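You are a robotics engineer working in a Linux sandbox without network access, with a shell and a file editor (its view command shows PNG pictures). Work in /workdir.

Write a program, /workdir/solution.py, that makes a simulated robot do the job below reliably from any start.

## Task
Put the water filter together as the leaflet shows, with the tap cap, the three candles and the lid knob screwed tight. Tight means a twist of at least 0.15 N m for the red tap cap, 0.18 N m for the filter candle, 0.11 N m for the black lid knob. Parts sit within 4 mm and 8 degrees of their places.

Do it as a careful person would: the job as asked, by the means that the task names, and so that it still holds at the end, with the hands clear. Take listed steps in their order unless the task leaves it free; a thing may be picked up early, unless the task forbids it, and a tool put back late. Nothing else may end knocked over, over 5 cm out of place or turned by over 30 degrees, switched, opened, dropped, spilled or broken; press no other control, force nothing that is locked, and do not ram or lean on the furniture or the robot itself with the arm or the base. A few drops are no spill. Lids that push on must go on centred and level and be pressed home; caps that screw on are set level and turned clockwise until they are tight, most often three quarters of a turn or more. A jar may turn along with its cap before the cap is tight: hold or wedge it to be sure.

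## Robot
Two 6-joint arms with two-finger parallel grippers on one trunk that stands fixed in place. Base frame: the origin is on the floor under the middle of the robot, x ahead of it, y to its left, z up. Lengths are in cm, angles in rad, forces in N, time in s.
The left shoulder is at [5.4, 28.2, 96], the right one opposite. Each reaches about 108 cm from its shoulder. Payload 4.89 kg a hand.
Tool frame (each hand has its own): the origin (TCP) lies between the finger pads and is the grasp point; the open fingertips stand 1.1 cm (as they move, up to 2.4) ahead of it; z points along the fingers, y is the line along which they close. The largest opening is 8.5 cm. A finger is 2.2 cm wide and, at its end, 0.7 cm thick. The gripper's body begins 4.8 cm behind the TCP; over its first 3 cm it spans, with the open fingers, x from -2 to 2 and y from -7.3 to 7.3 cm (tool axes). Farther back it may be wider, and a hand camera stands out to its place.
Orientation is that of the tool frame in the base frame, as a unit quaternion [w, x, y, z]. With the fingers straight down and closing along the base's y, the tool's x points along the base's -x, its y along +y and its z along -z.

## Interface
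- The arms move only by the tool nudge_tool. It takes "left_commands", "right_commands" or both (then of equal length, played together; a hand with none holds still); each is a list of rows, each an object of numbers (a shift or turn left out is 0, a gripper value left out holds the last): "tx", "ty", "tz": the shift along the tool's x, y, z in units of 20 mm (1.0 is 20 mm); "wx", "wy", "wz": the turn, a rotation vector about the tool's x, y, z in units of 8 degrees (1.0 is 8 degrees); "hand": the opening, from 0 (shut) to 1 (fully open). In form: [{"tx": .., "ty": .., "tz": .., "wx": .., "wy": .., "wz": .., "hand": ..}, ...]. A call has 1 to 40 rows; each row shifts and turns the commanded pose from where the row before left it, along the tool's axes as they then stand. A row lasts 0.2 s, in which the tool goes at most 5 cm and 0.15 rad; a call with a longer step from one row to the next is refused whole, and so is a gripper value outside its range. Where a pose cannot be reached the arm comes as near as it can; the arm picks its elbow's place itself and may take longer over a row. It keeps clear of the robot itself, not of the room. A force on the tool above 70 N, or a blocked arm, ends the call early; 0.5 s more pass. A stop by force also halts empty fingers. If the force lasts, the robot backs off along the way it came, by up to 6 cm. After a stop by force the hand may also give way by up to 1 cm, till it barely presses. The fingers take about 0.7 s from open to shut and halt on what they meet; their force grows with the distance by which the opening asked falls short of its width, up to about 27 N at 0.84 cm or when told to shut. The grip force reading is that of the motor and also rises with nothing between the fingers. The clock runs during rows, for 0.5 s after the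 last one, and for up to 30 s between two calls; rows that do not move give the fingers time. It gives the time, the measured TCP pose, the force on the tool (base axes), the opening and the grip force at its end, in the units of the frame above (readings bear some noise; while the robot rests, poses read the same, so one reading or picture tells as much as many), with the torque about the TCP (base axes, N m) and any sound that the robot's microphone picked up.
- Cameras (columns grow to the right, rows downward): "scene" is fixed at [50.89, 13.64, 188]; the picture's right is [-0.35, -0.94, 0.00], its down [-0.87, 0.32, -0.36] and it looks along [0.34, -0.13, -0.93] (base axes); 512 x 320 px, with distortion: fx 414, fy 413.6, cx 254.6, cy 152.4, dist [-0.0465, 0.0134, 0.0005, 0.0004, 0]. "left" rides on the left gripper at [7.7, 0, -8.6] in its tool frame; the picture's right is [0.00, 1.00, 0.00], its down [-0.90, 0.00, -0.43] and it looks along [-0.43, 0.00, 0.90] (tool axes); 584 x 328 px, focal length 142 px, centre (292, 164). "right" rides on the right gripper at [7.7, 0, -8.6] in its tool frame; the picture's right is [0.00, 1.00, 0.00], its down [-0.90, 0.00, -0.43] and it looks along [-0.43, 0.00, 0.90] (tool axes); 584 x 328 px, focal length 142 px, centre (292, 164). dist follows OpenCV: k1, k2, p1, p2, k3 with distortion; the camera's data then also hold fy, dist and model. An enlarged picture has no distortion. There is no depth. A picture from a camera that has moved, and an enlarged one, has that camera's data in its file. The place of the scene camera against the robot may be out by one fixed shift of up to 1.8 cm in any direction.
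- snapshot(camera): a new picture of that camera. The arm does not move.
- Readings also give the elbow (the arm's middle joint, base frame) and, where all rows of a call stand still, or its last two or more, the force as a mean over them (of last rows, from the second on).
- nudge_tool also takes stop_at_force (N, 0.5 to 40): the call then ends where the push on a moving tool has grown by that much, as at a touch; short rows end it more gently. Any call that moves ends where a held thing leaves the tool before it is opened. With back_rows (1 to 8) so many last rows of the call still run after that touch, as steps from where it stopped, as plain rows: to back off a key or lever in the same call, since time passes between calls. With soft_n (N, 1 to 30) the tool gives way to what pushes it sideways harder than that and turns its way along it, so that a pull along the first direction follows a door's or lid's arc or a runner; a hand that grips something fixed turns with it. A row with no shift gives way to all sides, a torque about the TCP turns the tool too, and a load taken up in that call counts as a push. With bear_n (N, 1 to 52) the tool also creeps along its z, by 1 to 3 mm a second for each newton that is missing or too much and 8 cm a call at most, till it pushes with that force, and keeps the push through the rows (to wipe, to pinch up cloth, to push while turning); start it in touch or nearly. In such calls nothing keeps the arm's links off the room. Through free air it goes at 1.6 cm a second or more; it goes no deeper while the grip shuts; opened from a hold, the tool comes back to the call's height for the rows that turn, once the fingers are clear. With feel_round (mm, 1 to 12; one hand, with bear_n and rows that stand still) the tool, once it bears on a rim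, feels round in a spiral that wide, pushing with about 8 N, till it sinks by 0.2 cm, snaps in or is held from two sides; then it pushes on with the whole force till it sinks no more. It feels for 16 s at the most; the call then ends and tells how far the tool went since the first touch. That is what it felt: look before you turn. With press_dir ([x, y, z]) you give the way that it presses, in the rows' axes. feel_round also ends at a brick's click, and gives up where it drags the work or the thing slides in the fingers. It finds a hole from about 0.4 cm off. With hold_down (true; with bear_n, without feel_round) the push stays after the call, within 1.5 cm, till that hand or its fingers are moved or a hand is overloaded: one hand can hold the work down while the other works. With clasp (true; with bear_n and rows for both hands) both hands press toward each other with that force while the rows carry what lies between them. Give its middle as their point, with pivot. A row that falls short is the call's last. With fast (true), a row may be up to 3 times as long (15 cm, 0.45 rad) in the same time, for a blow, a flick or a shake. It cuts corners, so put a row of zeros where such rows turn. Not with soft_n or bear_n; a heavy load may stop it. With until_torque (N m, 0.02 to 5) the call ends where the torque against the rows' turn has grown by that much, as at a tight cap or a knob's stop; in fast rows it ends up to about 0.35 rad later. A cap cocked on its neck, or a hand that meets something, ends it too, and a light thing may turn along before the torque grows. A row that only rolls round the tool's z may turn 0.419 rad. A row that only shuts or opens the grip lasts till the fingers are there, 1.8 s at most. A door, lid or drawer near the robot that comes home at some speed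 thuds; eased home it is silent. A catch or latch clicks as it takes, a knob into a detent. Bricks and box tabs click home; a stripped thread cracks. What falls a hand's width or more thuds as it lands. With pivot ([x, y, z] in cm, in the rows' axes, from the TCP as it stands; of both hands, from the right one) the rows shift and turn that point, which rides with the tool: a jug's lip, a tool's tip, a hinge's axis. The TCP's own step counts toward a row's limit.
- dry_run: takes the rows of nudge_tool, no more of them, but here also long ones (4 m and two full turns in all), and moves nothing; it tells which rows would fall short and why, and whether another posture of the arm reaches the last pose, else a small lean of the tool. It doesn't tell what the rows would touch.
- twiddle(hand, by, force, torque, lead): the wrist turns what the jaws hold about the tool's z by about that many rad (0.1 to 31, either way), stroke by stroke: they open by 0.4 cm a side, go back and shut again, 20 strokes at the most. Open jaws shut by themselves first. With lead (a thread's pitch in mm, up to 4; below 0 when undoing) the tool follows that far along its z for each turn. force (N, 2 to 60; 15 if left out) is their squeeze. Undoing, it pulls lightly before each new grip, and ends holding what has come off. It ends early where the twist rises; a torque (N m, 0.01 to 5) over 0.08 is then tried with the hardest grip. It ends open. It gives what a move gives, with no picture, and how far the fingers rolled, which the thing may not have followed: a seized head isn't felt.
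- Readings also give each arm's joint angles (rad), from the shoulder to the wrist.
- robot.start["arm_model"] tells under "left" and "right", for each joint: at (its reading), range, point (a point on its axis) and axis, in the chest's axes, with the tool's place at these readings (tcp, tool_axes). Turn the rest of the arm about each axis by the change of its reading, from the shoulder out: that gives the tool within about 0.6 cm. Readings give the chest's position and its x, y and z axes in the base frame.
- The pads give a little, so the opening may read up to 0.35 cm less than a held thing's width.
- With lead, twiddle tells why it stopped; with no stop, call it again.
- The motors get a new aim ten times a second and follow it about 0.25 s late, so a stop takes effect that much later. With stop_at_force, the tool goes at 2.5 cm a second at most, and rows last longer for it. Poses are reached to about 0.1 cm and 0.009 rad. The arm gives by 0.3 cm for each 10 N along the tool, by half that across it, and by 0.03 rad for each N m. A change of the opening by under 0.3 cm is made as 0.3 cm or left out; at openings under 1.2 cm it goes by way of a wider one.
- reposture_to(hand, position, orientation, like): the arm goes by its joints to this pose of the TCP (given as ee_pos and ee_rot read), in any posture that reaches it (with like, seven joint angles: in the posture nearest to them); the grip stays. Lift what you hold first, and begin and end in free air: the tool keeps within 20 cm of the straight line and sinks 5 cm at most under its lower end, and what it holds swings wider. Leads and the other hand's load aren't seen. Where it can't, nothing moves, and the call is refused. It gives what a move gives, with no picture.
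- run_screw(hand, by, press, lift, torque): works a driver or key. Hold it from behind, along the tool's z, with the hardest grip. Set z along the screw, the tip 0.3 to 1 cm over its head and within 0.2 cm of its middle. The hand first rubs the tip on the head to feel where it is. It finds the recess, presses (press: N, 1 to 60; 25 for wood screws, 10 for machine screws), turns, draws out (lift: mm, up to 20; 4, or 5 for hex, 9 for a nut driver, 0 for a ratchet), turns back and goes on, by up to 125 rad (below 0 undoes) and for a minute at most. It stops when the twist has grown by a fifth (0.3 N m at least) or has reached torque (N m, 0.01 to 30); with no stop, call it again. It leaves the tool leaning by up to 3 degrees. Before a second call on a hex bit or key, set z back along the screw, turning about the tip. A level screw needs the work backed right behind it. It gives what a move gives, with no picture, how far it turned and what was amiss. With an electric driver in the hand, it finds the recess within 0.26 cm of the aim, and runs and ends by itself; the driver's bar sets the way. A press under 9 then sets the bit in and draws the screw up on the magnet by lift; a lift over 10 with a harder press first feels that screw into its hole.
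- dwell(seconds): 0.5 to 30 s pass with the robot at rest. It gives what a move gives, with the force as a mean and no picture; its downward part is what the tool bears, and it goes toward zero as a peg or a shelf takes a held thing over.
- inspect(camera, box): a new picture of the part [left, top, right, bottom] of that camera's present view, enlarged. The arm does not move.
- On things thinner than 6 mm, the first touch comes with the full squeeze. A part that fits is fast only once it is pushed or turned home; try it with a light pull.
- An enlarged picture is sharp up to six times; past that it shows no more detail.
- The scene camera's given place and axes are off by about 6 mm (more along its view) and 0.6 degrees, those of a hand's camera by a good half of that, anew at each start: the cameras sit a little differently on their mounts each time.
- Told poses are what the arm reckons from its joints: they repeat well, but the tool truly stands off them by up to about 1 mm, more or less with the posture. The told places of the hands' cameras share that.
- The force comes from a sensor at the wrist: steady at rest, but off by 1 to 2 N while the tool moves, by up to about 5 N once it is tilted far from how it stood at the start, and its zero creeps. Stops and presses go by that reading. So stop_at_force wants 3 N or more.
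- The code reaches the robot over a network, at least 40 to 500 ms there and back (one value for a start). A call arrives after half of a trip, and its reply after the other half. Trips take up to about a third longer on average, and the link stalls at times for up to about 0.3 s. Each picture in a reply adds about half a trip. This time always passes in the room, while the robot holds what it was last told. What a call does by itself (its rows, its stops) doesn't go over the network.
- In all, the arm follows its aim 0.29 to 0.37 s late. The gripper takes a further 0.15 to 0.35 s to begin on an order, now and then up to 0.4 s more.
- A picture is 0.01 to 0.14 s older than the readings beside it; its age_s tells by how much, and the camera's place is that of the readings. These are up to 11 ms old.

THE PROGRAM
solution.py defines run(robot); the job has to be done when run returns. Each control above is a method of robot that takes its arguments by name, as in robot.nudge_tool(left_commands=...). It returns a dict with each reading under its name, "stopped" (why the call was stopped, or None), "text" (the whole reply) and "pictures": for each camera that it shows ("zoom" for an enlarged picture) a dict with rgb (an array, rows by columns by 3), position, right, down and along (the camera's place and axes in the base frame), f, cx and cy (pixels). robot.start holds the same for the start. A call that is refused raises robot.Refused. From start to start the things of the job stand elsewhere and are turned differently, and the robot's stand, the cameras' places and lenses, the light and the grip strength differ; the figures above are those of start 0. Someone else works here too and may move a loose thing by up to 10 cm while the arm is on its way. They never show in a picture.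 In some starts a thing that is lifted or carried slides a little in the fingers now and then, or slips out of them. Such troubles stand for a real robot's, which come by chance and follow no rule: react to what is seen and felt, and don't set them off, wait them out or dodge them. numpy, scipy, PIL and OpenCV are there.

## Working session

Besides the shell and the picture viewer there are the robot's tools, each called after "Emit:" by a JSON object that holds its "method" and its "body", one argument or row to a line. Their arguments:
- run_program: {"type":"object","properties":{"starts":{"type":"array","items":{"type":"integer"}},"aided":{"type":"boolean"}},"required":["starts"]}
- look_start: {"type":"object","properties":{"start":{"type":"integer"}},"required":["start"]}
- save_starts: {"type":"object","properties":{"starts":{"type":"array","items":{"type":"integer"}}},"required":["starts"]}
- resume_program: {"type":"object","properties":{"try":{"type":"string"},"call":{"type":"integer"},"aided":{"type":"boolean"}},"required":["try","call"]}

Start 0 reads:
clock: 0.0
left_ee_pos: [66.49, 25.97, 103.69]
left_ee_rot: [0.0, 0.0, 1.0, 0.0]
left_contact_force: [0.0, 0.0, 0.0]
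left_ft_torque: [0.0, 0.0, 0.0]
left_opening: 8.51
left_finger_force: 0.1
left_joint angles: [0.044, 0.307, 0.0, 1.484, 1.791, 1.571, 0.044]
left_elbow: [18.9, 40.7, 136.49]
right_ee_pos: [56.34, -20.79, 104.99]
right_ee_rot: [0.0, 0.001, 1.0, 0.0]
right_contact_force: [0.0, 0.0, 0.0]
right_ft_torque: [0.0, 0.0, 0.0]
right_opening: 8.51
right_finger_force: 0.0
right_joint angles: [0.15, 0.113, 0.0, 1.689, 1.803, 1.571, 0.152]
right_elbow: [10.7, -40.62, 138.21]
chest position: [0.01, 0.01, 96.0]
chest axes: [[1.0, -0.0004, 0.0], [0.0004, 1.0, 0.0], [0.0, 0.0, 1.0]]
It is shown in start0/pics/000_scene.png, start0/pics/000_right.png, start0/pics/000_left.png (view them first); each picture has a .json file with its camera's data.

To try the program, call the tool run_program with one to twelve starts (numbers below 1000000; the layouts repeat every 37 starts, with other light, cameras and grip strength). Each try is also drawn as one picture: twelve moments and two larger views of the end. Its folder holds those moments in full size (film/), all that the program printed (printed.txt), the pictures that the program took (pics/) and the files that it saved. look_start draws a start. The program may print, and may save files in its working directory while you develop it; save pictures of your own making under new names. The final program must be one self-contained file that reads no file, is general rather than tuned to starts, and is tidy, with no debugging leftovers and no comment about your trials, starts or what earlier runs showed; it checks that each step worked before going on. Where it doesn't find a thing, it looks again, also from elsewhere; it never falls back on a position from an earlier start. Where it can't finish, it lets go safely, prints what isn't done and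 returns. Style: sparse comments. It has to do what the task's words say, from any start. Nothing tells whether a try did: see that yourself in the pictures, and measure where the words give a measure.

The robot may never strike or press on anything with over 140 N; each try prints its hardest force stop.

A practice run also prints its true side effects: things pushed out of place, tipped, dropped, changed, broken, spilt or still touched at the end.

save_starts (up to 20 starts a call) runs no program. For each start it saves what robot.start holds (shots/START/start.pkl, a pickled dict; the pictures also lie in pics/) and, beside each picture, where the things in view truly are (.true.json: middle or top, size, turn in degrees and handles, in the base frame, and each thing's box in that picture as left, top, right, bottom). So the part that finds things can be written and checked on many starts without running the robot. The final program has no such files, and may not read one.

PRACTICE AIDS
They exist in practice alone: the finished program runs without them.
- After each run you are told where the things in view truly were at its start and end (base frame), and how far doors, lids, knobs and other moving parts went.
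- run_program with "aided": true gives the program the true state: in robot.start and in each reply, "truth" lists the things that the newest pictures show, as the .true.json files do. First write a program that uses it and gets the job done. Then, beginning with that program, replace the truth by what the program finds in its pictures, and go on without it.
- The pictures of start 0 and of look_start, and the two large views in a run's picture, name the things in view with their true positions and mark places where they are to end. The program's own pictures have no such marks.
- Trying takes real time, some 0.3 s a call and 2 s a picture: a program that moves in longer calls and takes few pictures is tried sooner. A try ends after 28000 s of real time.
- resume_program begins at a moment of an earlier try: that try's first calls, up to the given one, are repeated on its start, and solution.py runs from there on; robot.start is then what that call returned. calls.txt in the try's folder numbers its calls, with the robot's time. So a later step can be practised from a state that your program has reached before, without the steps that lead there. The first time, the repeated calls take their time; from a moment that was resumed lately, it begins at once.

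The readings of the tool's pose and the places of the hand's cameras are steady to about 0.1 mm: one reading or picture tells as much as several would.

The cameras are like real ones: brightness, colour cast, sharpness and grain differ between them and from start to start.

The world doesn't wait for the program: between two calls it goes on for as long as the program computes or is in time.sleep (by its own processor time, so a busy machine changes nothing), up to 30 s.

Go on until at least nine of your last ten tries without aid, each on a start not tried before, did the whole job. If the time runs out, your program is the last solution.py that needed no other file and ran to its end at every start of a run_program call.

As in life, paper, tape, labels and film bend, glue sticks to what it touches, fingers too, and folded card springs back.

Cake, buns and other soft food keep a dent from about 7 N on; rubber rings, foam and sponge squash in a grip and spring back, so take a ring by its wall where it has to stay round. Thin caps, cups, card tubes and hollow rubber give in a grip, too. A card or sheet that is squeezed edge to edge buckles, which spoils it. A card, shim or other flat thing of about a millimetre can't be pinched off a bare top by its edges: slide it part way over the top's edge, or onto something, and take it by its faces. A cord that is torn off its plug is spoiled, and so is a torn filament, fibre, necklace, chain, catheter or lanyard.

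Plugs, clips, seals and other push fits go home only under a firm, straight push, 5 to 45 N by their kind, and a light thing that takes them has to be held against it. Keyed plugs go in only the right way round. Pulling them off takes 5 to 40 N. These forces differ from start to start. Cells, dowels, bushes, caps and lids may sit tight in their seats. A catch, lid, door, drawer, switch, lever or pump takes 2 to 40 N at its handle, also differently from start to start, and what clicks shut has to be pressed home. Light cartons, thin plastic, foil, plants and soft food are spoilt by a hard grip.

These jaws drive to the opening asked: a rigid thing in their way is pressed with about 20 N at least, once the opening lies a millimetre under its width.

```bash
cd /workdir; ls -laR . | head -50; cat start0/pics/*.json; nproc; free -g; python3 -V; python3 -c "import cv2, scipy, numpy; print(cv2.__version__, scipy.__version__, numpy.__version__)"
```

```text
.:
total 16
drwxr-xr-x  4 agent agent 4096 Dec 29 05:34 .
drwxr-xr-x 22 root  root  4096 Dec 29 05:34 ..
drwxr-xr-x  2 agent agent 4096 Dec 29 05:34 pics
drwxr-xr-x  3 agent agent 4096 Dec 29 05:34 start0

./pics:
total 8
drwxr-xr-x 2 agent agent 4096 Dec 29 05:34 .
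drwxr-xr-x 4 agent agent 4096 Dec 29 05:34 ..

./start0:
total 12
drwxr-xr-x 3 agent agent 4096 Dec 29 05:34 .
drwxr-xr-x 4 agent agent 4096 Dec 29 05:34 ..
drwxr-xr-x 2 agent agent 4096 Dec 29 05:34 pics

./start0/pics:
total 824
drwxr-xr-x 2 agent agent   4096 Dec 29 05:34 .
drwxr-xr-x 3 agent agent   4096 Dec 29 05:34 ..
-rw-r--r-- 1 agent agent    191 Jan  1  1970 000_left.json
-rw-r--r-- 1 agent agent 260951 Jan  1  1970 000_left.png
-rw-r--r-- 1 agent agent    196 Jan  1  1970 000_right.json
-rw-r--r-- 1 agent agent 296055 Jan  1  1970 000_right.png
-rw-r--r-- 1 agent agent    272 Jan  1  1970 000_scene.json
-rw-r--r-- 1 agent agent 259500 Jan  1  1970 000_scene.png
{"position": [58.67, 25.92, 112.36], "right": [0.0, 1.0, -0.0001], "down": [0.9031, 0.0001, 0.4293], "along": [0.4293, -0.0001, -0.9031], "f": 142.5, "cx": 292.0, "cy": 164.0, "age_s": 0.051}{"position": [48.67, -20.83, 113.62], "right": [0.0017, 1.0, -0.0001], "down": [0.9026, -0.0015, 0.4304], "along": [0.4304, -0.0009, -0.9026], "f": 142.5, "cx": 292.0, "cy": 164.0, "age_s": 0.034}{"position": [50.89, 13.64, 188.0], "right": [-0.3462, -0.9381, 0.0], "down": [-0.8742, 0.3226, -0.363], "along": [0.3405, -0.1257, -0.9318], "f": 414.0, "cx": 254.6, "cy": 152.4, "fy": 413.6, "dist": [-0.0465, 0.0134, 0.0005, 0.0004, 0], "model": "radial", "age_s": 0.05}2
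               total        used        free      shared  buff/cache   available
Mem:               3           0           3           0           0           3
Swap:              0           0           0
Python 3.13.15
4.12.0 1.16.1 2.3.5
```

View /workdir/start0/pics/000_scene.png

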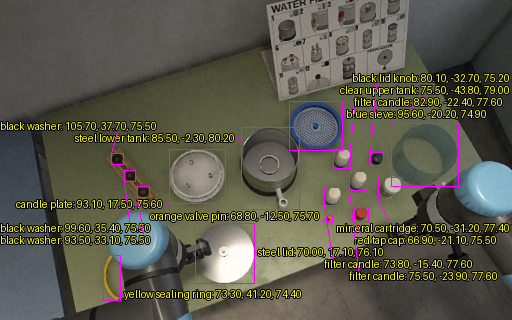

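View /workdir/start0/pics/000_right.png

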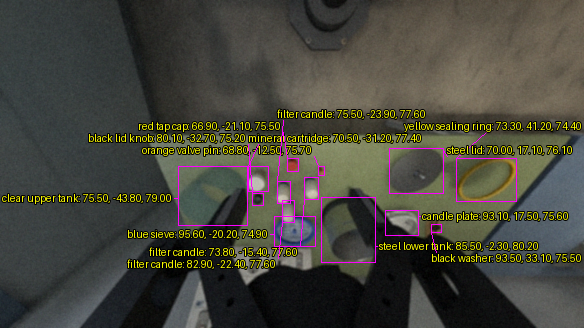

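View /workdir/start0/pics/000_left.png

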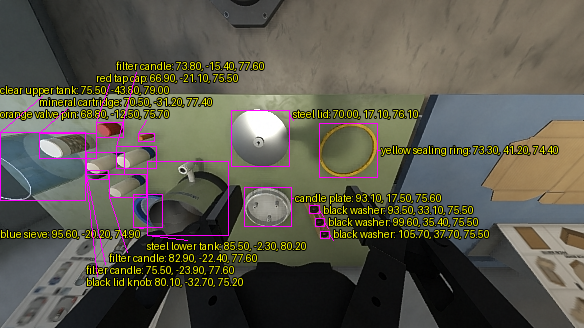

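Emit:
{"method": "save_starts", "body": {
  "starts": [0,1,2,3,4,5,6,7,8,9,10,11,12,13,14,15,16,17,18,19]
}}

```text
shots/0: start.pkl, pics/000_scene.true.json, pics/000_right.true.json, pics/000_left.true.json
shots/1: start.pkl, pics/000_scene.true.json, pics/000_right.true.json, pics/000_left.true.json
shots/2: start.pkl, pics/000_scene.true.json, pics/000_right.true.json, pics/000_left.true.json
shots/3: start.pkl, pics/000_scene.true.json, pics/000_right.true.json, pics/000_left.true.json
shots/4: start.pkl, pics/000_scene.true.json, pics/000_right.true.json, pics/000_left.true.json
shots/5: start.pkl, pics/000_scene.true.json, pics/000_right.true.json, pics/000_left.true.json
shots/6: start.pkl, pics/000_scene.true.json, pics/000_right.true.json, pics/000_left.true.json
shots/7: start.pkl, pics/000_scene.true.json, pics/000_right.true.json, pics/000_left.true.json
shots/8: start.pkl, pics/000_scene.true.json, pics/000_right.true.json, pics/000_left.true.json
shots/9: start.pkl, pics/000_scene.true.json, pics/000_right.true.json, pics/000_left.true.json
shots/10: start.pkl, pics/000_scene.true.json, pics/000_right.true.json, pics/000_left.true.json
shots/11: start.pkl, pics/000_scene.true.json, pics/000_right.true.json, pics/000_left.true.json
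shots/12: start.pkl, pics/000_scene.true.json, pics/000_right.true.json, pics/000_left.true.json
shots/13: start.pkl, pics/000_scene.true.json, pics/000_right.true.json, pics/000_left.true.json
shots/14: start.pkl, pics/000_scene.true.json, pics/000_right.true.json, pics/000_left.true.json
shots/15: start.pkl, pics/000_scene.true.json, pics/000_right.true.json, pics/000_left.true.json
shots/16: start.pkl, pics/000_scene.true.json, pics/000_right.true.json, pics/000_left.true.json
shots/17: start.pkl, pics/000_scene.true.json, pics/000_right.true.json, pics/000_left.true.json
shots/18: start.pkl, pics/000_scene.true.json, pics/000_right.true.json, pics/000_left.true.json
shots/19: start.pkl, pics/000_scene.true.json, pics/000_right.true.json, pics/000_left.true.json
```

Emit:
{"method": "look_start", "body": {
  "start": 1
}}

```text
clock: 0.0
left_ee_pos: [63.36, 18.52, 101.37]
left_ee_rot: [0.0, 0.0, 1.0, 0.0]
left_contact_force: [0.0, 0.0, 0.0]
left_ft_torque: [0.0, 0.0, 0.0]
left_opening: 8.53
left_finger_force: 0.0
left_joint angles: [0.171, 0.307, 0.0, 1.546, 1.854, 1.571, 0.169]
left_elbow: [18.59, 39.1, 136.49]
right_ee_pos: [56.5, -22.93, 107.64]
right_ee_rot: [0.0, 0.001, 1.0, 0.0]
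right_contact_force: [0.0, 0.0, 0.0]
right_ft_torque: [0.0, 0.0, 0.0]
right_opening: 8.53
right_finger_force: 0.0
right_joint angles: [0.11, 0.086, 0.0, 1.653, 1.738, 1.571, 0.112]
right_elbow: [9.51, -40.91, 138.32]
chest position: [-0.01, 0.01, 96.0]
chest axes: [[1.0, -0.0004, 0.0], [0.0004, 1.0, 0.0], [0.0, 0.0, 1.0]]
pictures: runs/002_start1/pics/000_scene.png, runs/002_start1/pics/000_right.png, runs/002_start1/pics/000_left.png
```

```bash
cd /workdir; ls shots/0 shots/0/pics; python3 -c "
import json
for t in json.load(open('shots/0/pics/000_scene.true.json')) if isinstance(json.load(open('shots/0/pics/000_scene.true.json')),list) else [json.load(open('shots/0/pics/000_scene.true.json'))]: print(t)
import pickle
d=pickle.load(open('shots/0/start.pkl','rb'))
for k,v in d.items():
    if k!='pictures': print(k, v)
print({k:list(v.keys()) for k,v in d['pictures'].items()})
"
```

```text
shots/0:
pics
start.pkl

shots/0/pics:
000_left.json
000_left.png
000_left.true.json
000_right.json
000_right.png
000_right.true.json
000_scene.json
000_scene.png
000_scene.true.json
{'time_s': 0.0, 'things': [{'name': 'steel lower tank', 'centre': [85.5, -2.3, 80.2], 'size': [16.0, 21.0, 12.5], 'yaw': -93.0, 'tilt': 0, 'foot_top_z': [74.0, 86.5], 'box': [241, 127, 299, 209]}, {'name': 'orange valve pin', 'centre': [68.8, -12.5, 75.7], 'size': [1.2, 1.2, 3.4], 'yaw': -77.0, 'tilt': 0, 'foot_top_z': [74.0, 77.4], 'box': [326, 215, 332, 222]}, {'name': 'mineral cartridge', 'centre': [70.5, -31.2, 77.4], 'size': [4.5, 4.5, 6.8], 'yaw': -113.0, 'tilt': 0, 'foot_top_z': [74.0, 80.7], 'box': [378, 177, 401, 199]}, {'name': 'candle plate', 'centre': [93.1, 17.5, 75.6], 'size': [15.8, 15.8, 3.3], 'yaw': -85.0, 'tilt': 0, 'foot_top_z': [74.0, 77.3], 'box': [169, 149, 225, 203]}, {'name': 'black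 washer', 'centre': [105.7, 37.7, 75.5], 'size': [3.2, 3.0, 0.5], 'yaw': -69.0, 'tilt': 0, 'foot_top_z': [75.3, 75.8], 'box': [111, 153, 123, 164]}, {'name': 'black washer', 'centre': [99.6, 35.4, 75.5], 'size': [3.2, 3.0, 0.5], 'yaw': -69.0, 'tilt': 0, 'foot_top_z': [75.3, 75.8], 'box': [124, 170, 135, 181]}, {'name': 'black washer', 'centre': [93.5, 33.1, 75.5], 'size': [3.2, 3.0, 0.5], 'yaw': -69.0, 'tilt': 0, 'foot_top_z': [75.3, 75.8], 'box': [137, 186, 149, 197]}, {'name': 'yellow sealing ring', 'centre': [73.3, 41.2, 74.4], 'size': [15.8, 15.8, 0.9], 'yaw': -98.0, 'tilt': 0, 'foot_top_z': [74.0, 74.9], 'box': [103, 255, 120, 300]}, {'name': 'clear upper tank', 'centre': [75.5, -43.8, 79.0], 'size': [15.0, 15.0, 10.0], 'yaw': -91.0, 'tilt': 0, 'foot_top_z': [74.0, 84.0], 'box': [391, 123, 458, 186]}, {'name': 'blue sieve', 'centre': [95.6, -20.2, 74.9], 'size': [15.6, 15.6, 1.8], 'yaw': -90.0, 'tilt': 0, 'foot_top_z': [74.0, 75.8], 'box': [289, 101, 342, 150]}, {'name': 'steel lid', 'centre': [70.0, 17.1, 76.1], 'size': [15.6, 15.6, 4.2], 'yaw': -87.0, 'tilt': 0, 'foot_top_z': [74.0, 78.2], 'box': [195, 223, 254, 283]}, {'name': 'red tap cap', 'centre': [66.9, -21.1, 75.5], 'size': [3.1, 3.1, 3.0], 'yaw': -102.0, 'tilt': 0, 'foot_top_z': [74.0, 77.0], 'box': [354, 207, 368, 221]}, {'name': 'filter candle', 'centre': [73.8, -15.4, 77.6], 'size': [3.6, 3.5, 7.2], 'yaw': -83.0, 'tilt': 0, 'foot_top_z': [74.0, 81.2], 'box': [324, 187, 341, 205]}, {'name': 'filter candle', 'centre': [82.9, -22.4, 77.6], 'size': [3.6, 3.5, 7.2], 'yaw': -122.0, 'tilt': 0, 'foot_top_z': [74.0, 81.2], 'box': [333, 149, 350, 168]}, {'name': 'filter candle', 'centre': [75.5, -23.9, 77.6], 'size': [3.6, 3.5, 7.2], 'yaw': -96.0, 'tilt': 0, 'foot_top_z': [74.0, 81.2], 'box': [349, 171, 367, 190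]}, {'name': 'black lid knob', 'centre': [80.1, -32.7, 75.2], 'size': [3.2, 3.2, 2.5], 'yaw': -90.0, 'tilt': 0, 'foot_top_z': [74.0, 76.5], 'box': [370, 152, 383, 165]}]}
stopped None
text clock: 0.0
left_ee_pos: [66.49, 25.97, 103.69]
left_ee_rot: [0.0, 0.0, 1.0, 0.0]
left_contact_force: [0.0, 0.0, 0.0]
left_ft_torque: [0.0, 0.0, 0.0]
left_opening: 8.51
left_finger_force: 0.1
left_joint angles: [0.044, 0.307, 0.0, 1.484, 1.791, 1.571, 0.044]
left_elbow: [18.9, 40.7, 136.49]
right_ee_pos: [56.34, -20.79, 104.99]
right_ee_rot: [0.0, 0.001, 1.0, 0.0]
right_contact_force: [0.0, 0.0, 0.0]
right_ft_torque: [0.0, 0.0, 0.0]
right_opening: 8.51
right_finger_force: 0.0
right_joint angles: [0.15, 0.113, 0.0, 1.689, 1.803, 1.571, 0.152]
right_elbow: [10.7, -40.62, 138.21]
chest position: [0.01, 0.01, 96.0]
chest axes: [[1.0, -0.0004, 0.0], [0.0004, 1.0, 0.0], [0.0, 0.0, 1.0]]
clock 0.0
left_ee_pos [66.49, 25.97, 103.69]
left_ee_rot [0.0, 0.0, 1.0, 0.0]
left_contact_force [0.0, 0.0, 0.0]
left_ft_torque [0.0, 0.0, 0.0]
left_opening 8.51
left_finger_force 0.1
left_joint angles [0.044, 0.307, 0.0, 1.484, 1.791, 1.571, 0.044]
left_elbow [18.9, 40.7, 136.49]
right_ee_pos [56.34, -20.79, 104.99]
right_ee_rot [0.0, 0.001, 1.0, 0.0]
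right_contact_force [0.0, 0.0, 0.0]
right_ft_torque [0.0, 0.0, 0.0]
right_opening 8.51
right_finger_force 0.0
right_joint angles [0.15, 0.113, 0.0, 1.689, 1.803, 1.571, 0.152]
right_elbow [10.7, -40.62, 138.21]
chest position [0.01, 0.01, 96.0]
chest axes [[1.0, -0.0004, 0.0], [0.0004, 1.0, 0.0], [0.0, 0.0, 1.0]]
arm_model {'left': {'at': [0.04294, 0.30788, 0.0, 1.48388, 1.79088, 1.57115, 0.04294], 'range': [[-2.96706, 2.96706], [-1.65806, 1.95477], [0.0, 0.0], [0.03491, 2.86234], [-1.15192, 4.76475], [-2.96706, 2.96706], [-3.05433, 3.05433]], 'point': [[6.0, 42.0, 0.0], [5.41, 28.21, 0.0], [5.41, 28.21, 0.0], [18.84, 40.75, 40.5], [57.05, 39.11, 31.91], [56.51, 26.42, 31.91], [66.49, 25.99, 21.9]], 'axis': [[0.0, 0.0, -1.0], [0.0429, 0.9991, 0.0], [0.0, 0.0, 0.0], [0.0429, 0.9991, 0.0], [-0.0429, -0.9991, 0.0], [0.9991, -0.0429, -0.0008], [0.0008, -0.0004, 1.0]], 'slides': [False, False, False, False, False, False, False], 'tcp': [66.48, 26.0, 7.7], 'tool_axes': [[-1.0, 0.0, 0.0008], [0.0, 1.0, 0.0004], [-0.0008, 0.0004, -1.0]]}, 'right': {'at': [0.1508, 0.11397, 0.0, 1.6893, 1.80362, 1.57045, 0.15237], 'range': [[-2.96706, 2.96706], [-1.65806, 1.95477], [0.0, 0.0], [0.03491, 2.86234], [-1.15192, 4.76475], [-2.96706, 2.96706], [-3.05433, 3.05433]], 'point': [[6.0, -42.0, 0.0], [3.93, -28.36, 0.0], [3.93, -28.36, 0.0], [10.68, -40.58, 42.22], [48.39, -34.85, 33.19], [46.48, -22.3, 33.19], [56.37, -20.79, 23.19]], 'axis': [[0.0, 0.0, 1.0], [-0.1502, 0.9887, 0.0], [0.0, 0.0, 0.0], [-0.1502, 0.9887, 0.0], [0.1502, -0.9887, 0.0], [-0.9887, -0.1502, -0.0003], [0.0002, 0.0005, -1.0]], 'slides': [False, False, False, False, False, False, False], 'tcp': [56.37, -20.78, 8.99], 'tool_axes': [[-1.0, 0.0015, -0.0002], [0.0015, 1.0, 0.0005], [0.0002, 0.0005, -1.0]]}}
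{'scene': ['position', 'right', 'down', 'along', 'f', 'cx', 'cy', 'fy', 'dist', 'model', 'age_s', 'rgb'], 'right': ['position', 'right', 'down', 'along', 'f', 'cx', 'cy', 'age_s', 'rgb'], 'left': ['position', 'right', 'down', 'along', 'f', 'cx', 'cy', 'age_s', 'rgb']}
```

View /workdir/runs/002_start1/pics/000_scene.png

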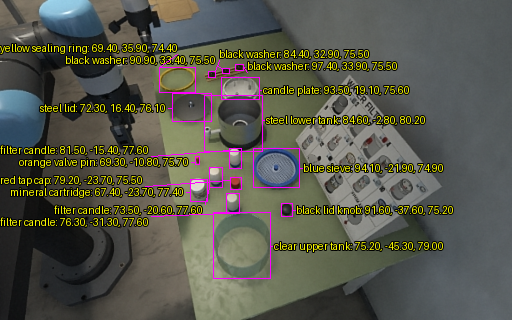

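```bash
cd /workdir; mkdir -p tmp; cat > tmp/mont.py <<'E'
import cv2, numpy as np, sys
def mont(files, cols, out, scale=1, labels=None):
    ims=[cv2.imread(f) if isinstance(f,str) else f for f in files]
    h=max(i.shape[0] for i in ims); w=max(i.shape[1] for i in ims)
    rows=(len(ims)+cols-1)//cols
    M=np.zeros((rows*h,cols*w,3),np.uint8)
    for k,i in enumerate(ims):
        i=i.copy()
        if labels: cv2.putText(i,str(labels[k]),(4,16),0,0.55,(0,255,255),1)
        M[k//cols*h:k//cols*h+i.shape[0],k%cols*w:k%cols*w+i.shape[1]]=i
    if scale!=1: M=cv2.resize(M,None,fx=scale,fy=scale,interpolation=cv2.INTER_AREA if scale<1 else cv2.INTER_CUBIC)
    cv2.imwrite(out,M)
if __name__=='__main__':
    mont(sys.argv[4:],int(sys.argv[2]),sys.argv[1],float(sys.argv[3]),labels=[f.split('/')[-1] for f in sys.argv[4:]])
E
python3 -c "
import sys; sys.path.insert(0,'tmp')
from mont import mont
mont([f'shots/{i}/pics/000_scene.png' for i in range(12)],3,'tmp/m1.png',labels=list(range(12)))
"
cat > solution.py <<'E'
def run(robot):
    import numpy as np
    r = robot.inspect(camera='scene', box=[260,0,420,100])
    print(r['text'])
    print({k:(v if k!='rgb' else v.shape) for k,v in r['pictures']['zoom'].items()})
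    for b in ([260,0,345,53],[335,0,420,53],[260,47,345,100],[335,47,420,100],[230,120,330,215],[160,140,240,210],[100,145,160,205],[310,140,410,230],[280,95,350,155],[190,215,265,290],[385,115,465,195]):
        r = robot.inspect(camera='scene', box=b)
E
```

```text
(no output)
```

View /workdir/tmp/m1.png

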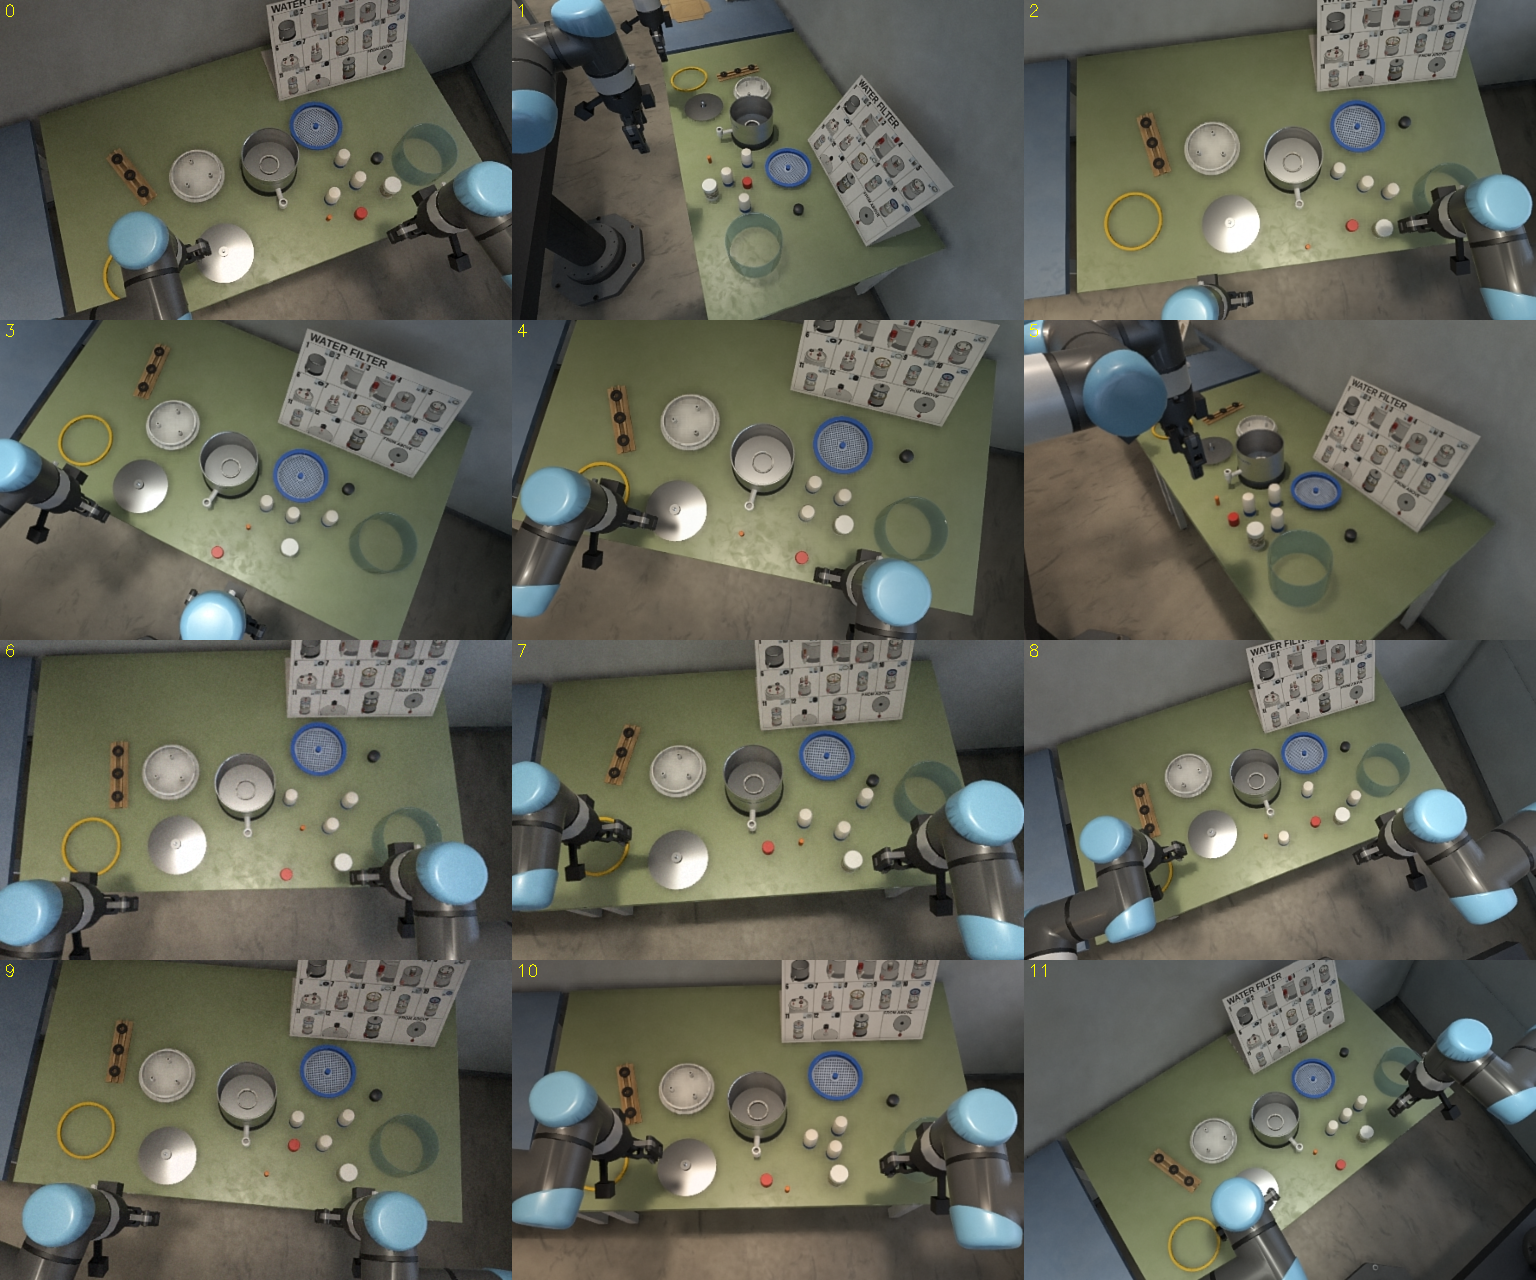

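Emit:
{"method": "run_program", "body": {
  "starts": [0],
  "aided": true
}}

```text
start 0: the program ran to its end; ended at 7 s after 12 calls; force stops 0; side effects: none; picture: runs/003_start0/film.png
truly, at the start (base frame, cm): steel lower tank middle [85.5, -2.3, 80.2], turned -93.0 degrees; orange valve pin middle [68.8, -12.5, 75.7], turned -77.0 degrees; mineral cartridge middle [70.5, -31.2, 77.4], turned -113.0 degrees; candle plate middle [93.1, 17.5, 75.6], turned -85.0 degrees; black washer middle [105.7, 37.7, 75.5], turned -69.0 degrees; black washer middle [99.6, 35.4, 75.5], turned -69.0 degrees; black washer middle [93.5, 33.1, 75.5], turned -69.0 degrees; yellow sealing ring middle [73.3, 41.2, 74.4], turned -98.0 degrees; clear upper tank middle [75.5, -43.8, 79.0], turned -91.0 degrees; blue sieve middle [95.6, -20.2, 74.9], turned -90.0 degrees; steel lid middle [70.0, 17.1, 76.1], turned -87.0 degrees; red tap cap middle [66.9, -21.1, 75.5], turned -102.0 degrees; filter candle middle [73.8, -15.4, 77.6], turned -83.0 degrees; filter candle middle [82.9, -22.4, 77.6], turned -122.0 degrees; filter candle middle [75.5, -23.9, 77.6], turned -96.0 degrees; black lid knob middle [80.1, -32.7, 75.2], turned -90.0 degrees
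truly, at the end (base frame, cm): steel lower tank middle [85.5, -2.3, 80.2], turned -93.0 degrees; orange valve pin middle [68.8, -12.5, 75.7], turned -77.0 degrees; mineral cartridge middle [70.5, -31.2, 77.4], turned -113.0 degrees; candle plate middle [93.1, 17.5, 75.6], turned -85.0 degrees; black washer middle [105.7, 37.7, 75.5], turned -69.0 degrees; black washer middle [99.6, 35.4, 75.5], turned -69.0 degrees; black washer middle [93.5, 33.1, 75.5], turned -69.0 degrees; yellow sealing ring middle [73.3, 41.2, 74.4], turned -98.0 degrees; clear upper tank middle [75.5, -43.8, 79.0], turned -91.0 degrees; blue sieve middle [95.6, -20.2, 74.9], turned -90.0 degrees; steel lid middle [70.0, 17.1, 76.1], turned -87.0 degrees; red tap cap middle [66.9, -21.1, 75.5], turned -102.0 degrees; filter candle middle [73.8, -15.4, 77.6], turned -83.0 degrees; filter candle middle [82.9, -22.4, 77.6], turned -122.0 degrees; filter candle middle [75.5, -23.9, 77.6], turned -96.0 degrees; black lid knob middle [80.1, -32.7, 75.2], turned -90.0 degrees
3.13 times; it has an f, cx and cy of its own
{'position': array([ 50.89,  13.64, 188.  ]), 'right': array([-0.3462, -0.9381,  0.    ]), 'down': array([-0.8742,  0.3226, -0.363 ]), 'along': array([ 0.3405, -0.1257, -0.9318]), 'f': 1297.4, 'cx': -15.1, 'cy': 484.4, 'age_s': 0.026, 'rgb': (320, 512, 3)}
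```

```bash
cd /workdir; ls -R runs/003_start0; cat runs/003_start0/calls.txt; python3 tmp/mont.py tmp/m1.png 2 1.5 runs/003_start0/pics/00[2-5]*zoom*.png;  python3 tmp/mont.py tmp/m2.png 3 1 runs/003_start0/pics/00[6-9]*zoom*.png runs/003_start0/pics/01*zoom*.png
```

```text
runs/003_start0:
calls.txt
film
film.png
pics
printed.txt
solution.py

runs/003_start0/film:
00_0s.png
01_0s.png
02_0s.png
03_5s.png
04_5s.png
05_5s.png
06_5s.png
07_5s.png
08_5s.png
09_7s.png
10_7s.png
11_7s.png

runs/003_start0/pics:
000_left.json
000_left.png
000_right.json
000_right.png
000_scene.json
000_scene.png
001_zoom.json
001_zoom.png
002_zoom.json
002_zoom.png
003_zoom.json
003_zoom.png
004_zoom.json
004_zoom.png
005_zoom.json
005_zoom.png
006_zoom.json
006_zoom.png
007_zoom.json
007_zoom.png
008_zoom.json
008_zoom.png
009_zoom.json
009_zoom.png
010_zoom.json
010_zoom.png
012_zoom.json
012_zoom.png
013_zoom.json
013_zoom.png
1 0.2 s inspect
2 0.7 s inspect
3 1.3 s inspect
4 1.8 s inspect
5 2.4 s inspect
6 3.0 s inspect
7 3.5 s inspect
8 4.1 s inspect
9 4.6 s inspect
10 5.2 s inspect
11 5.7 s inspect
12 6.3 s inspect
```

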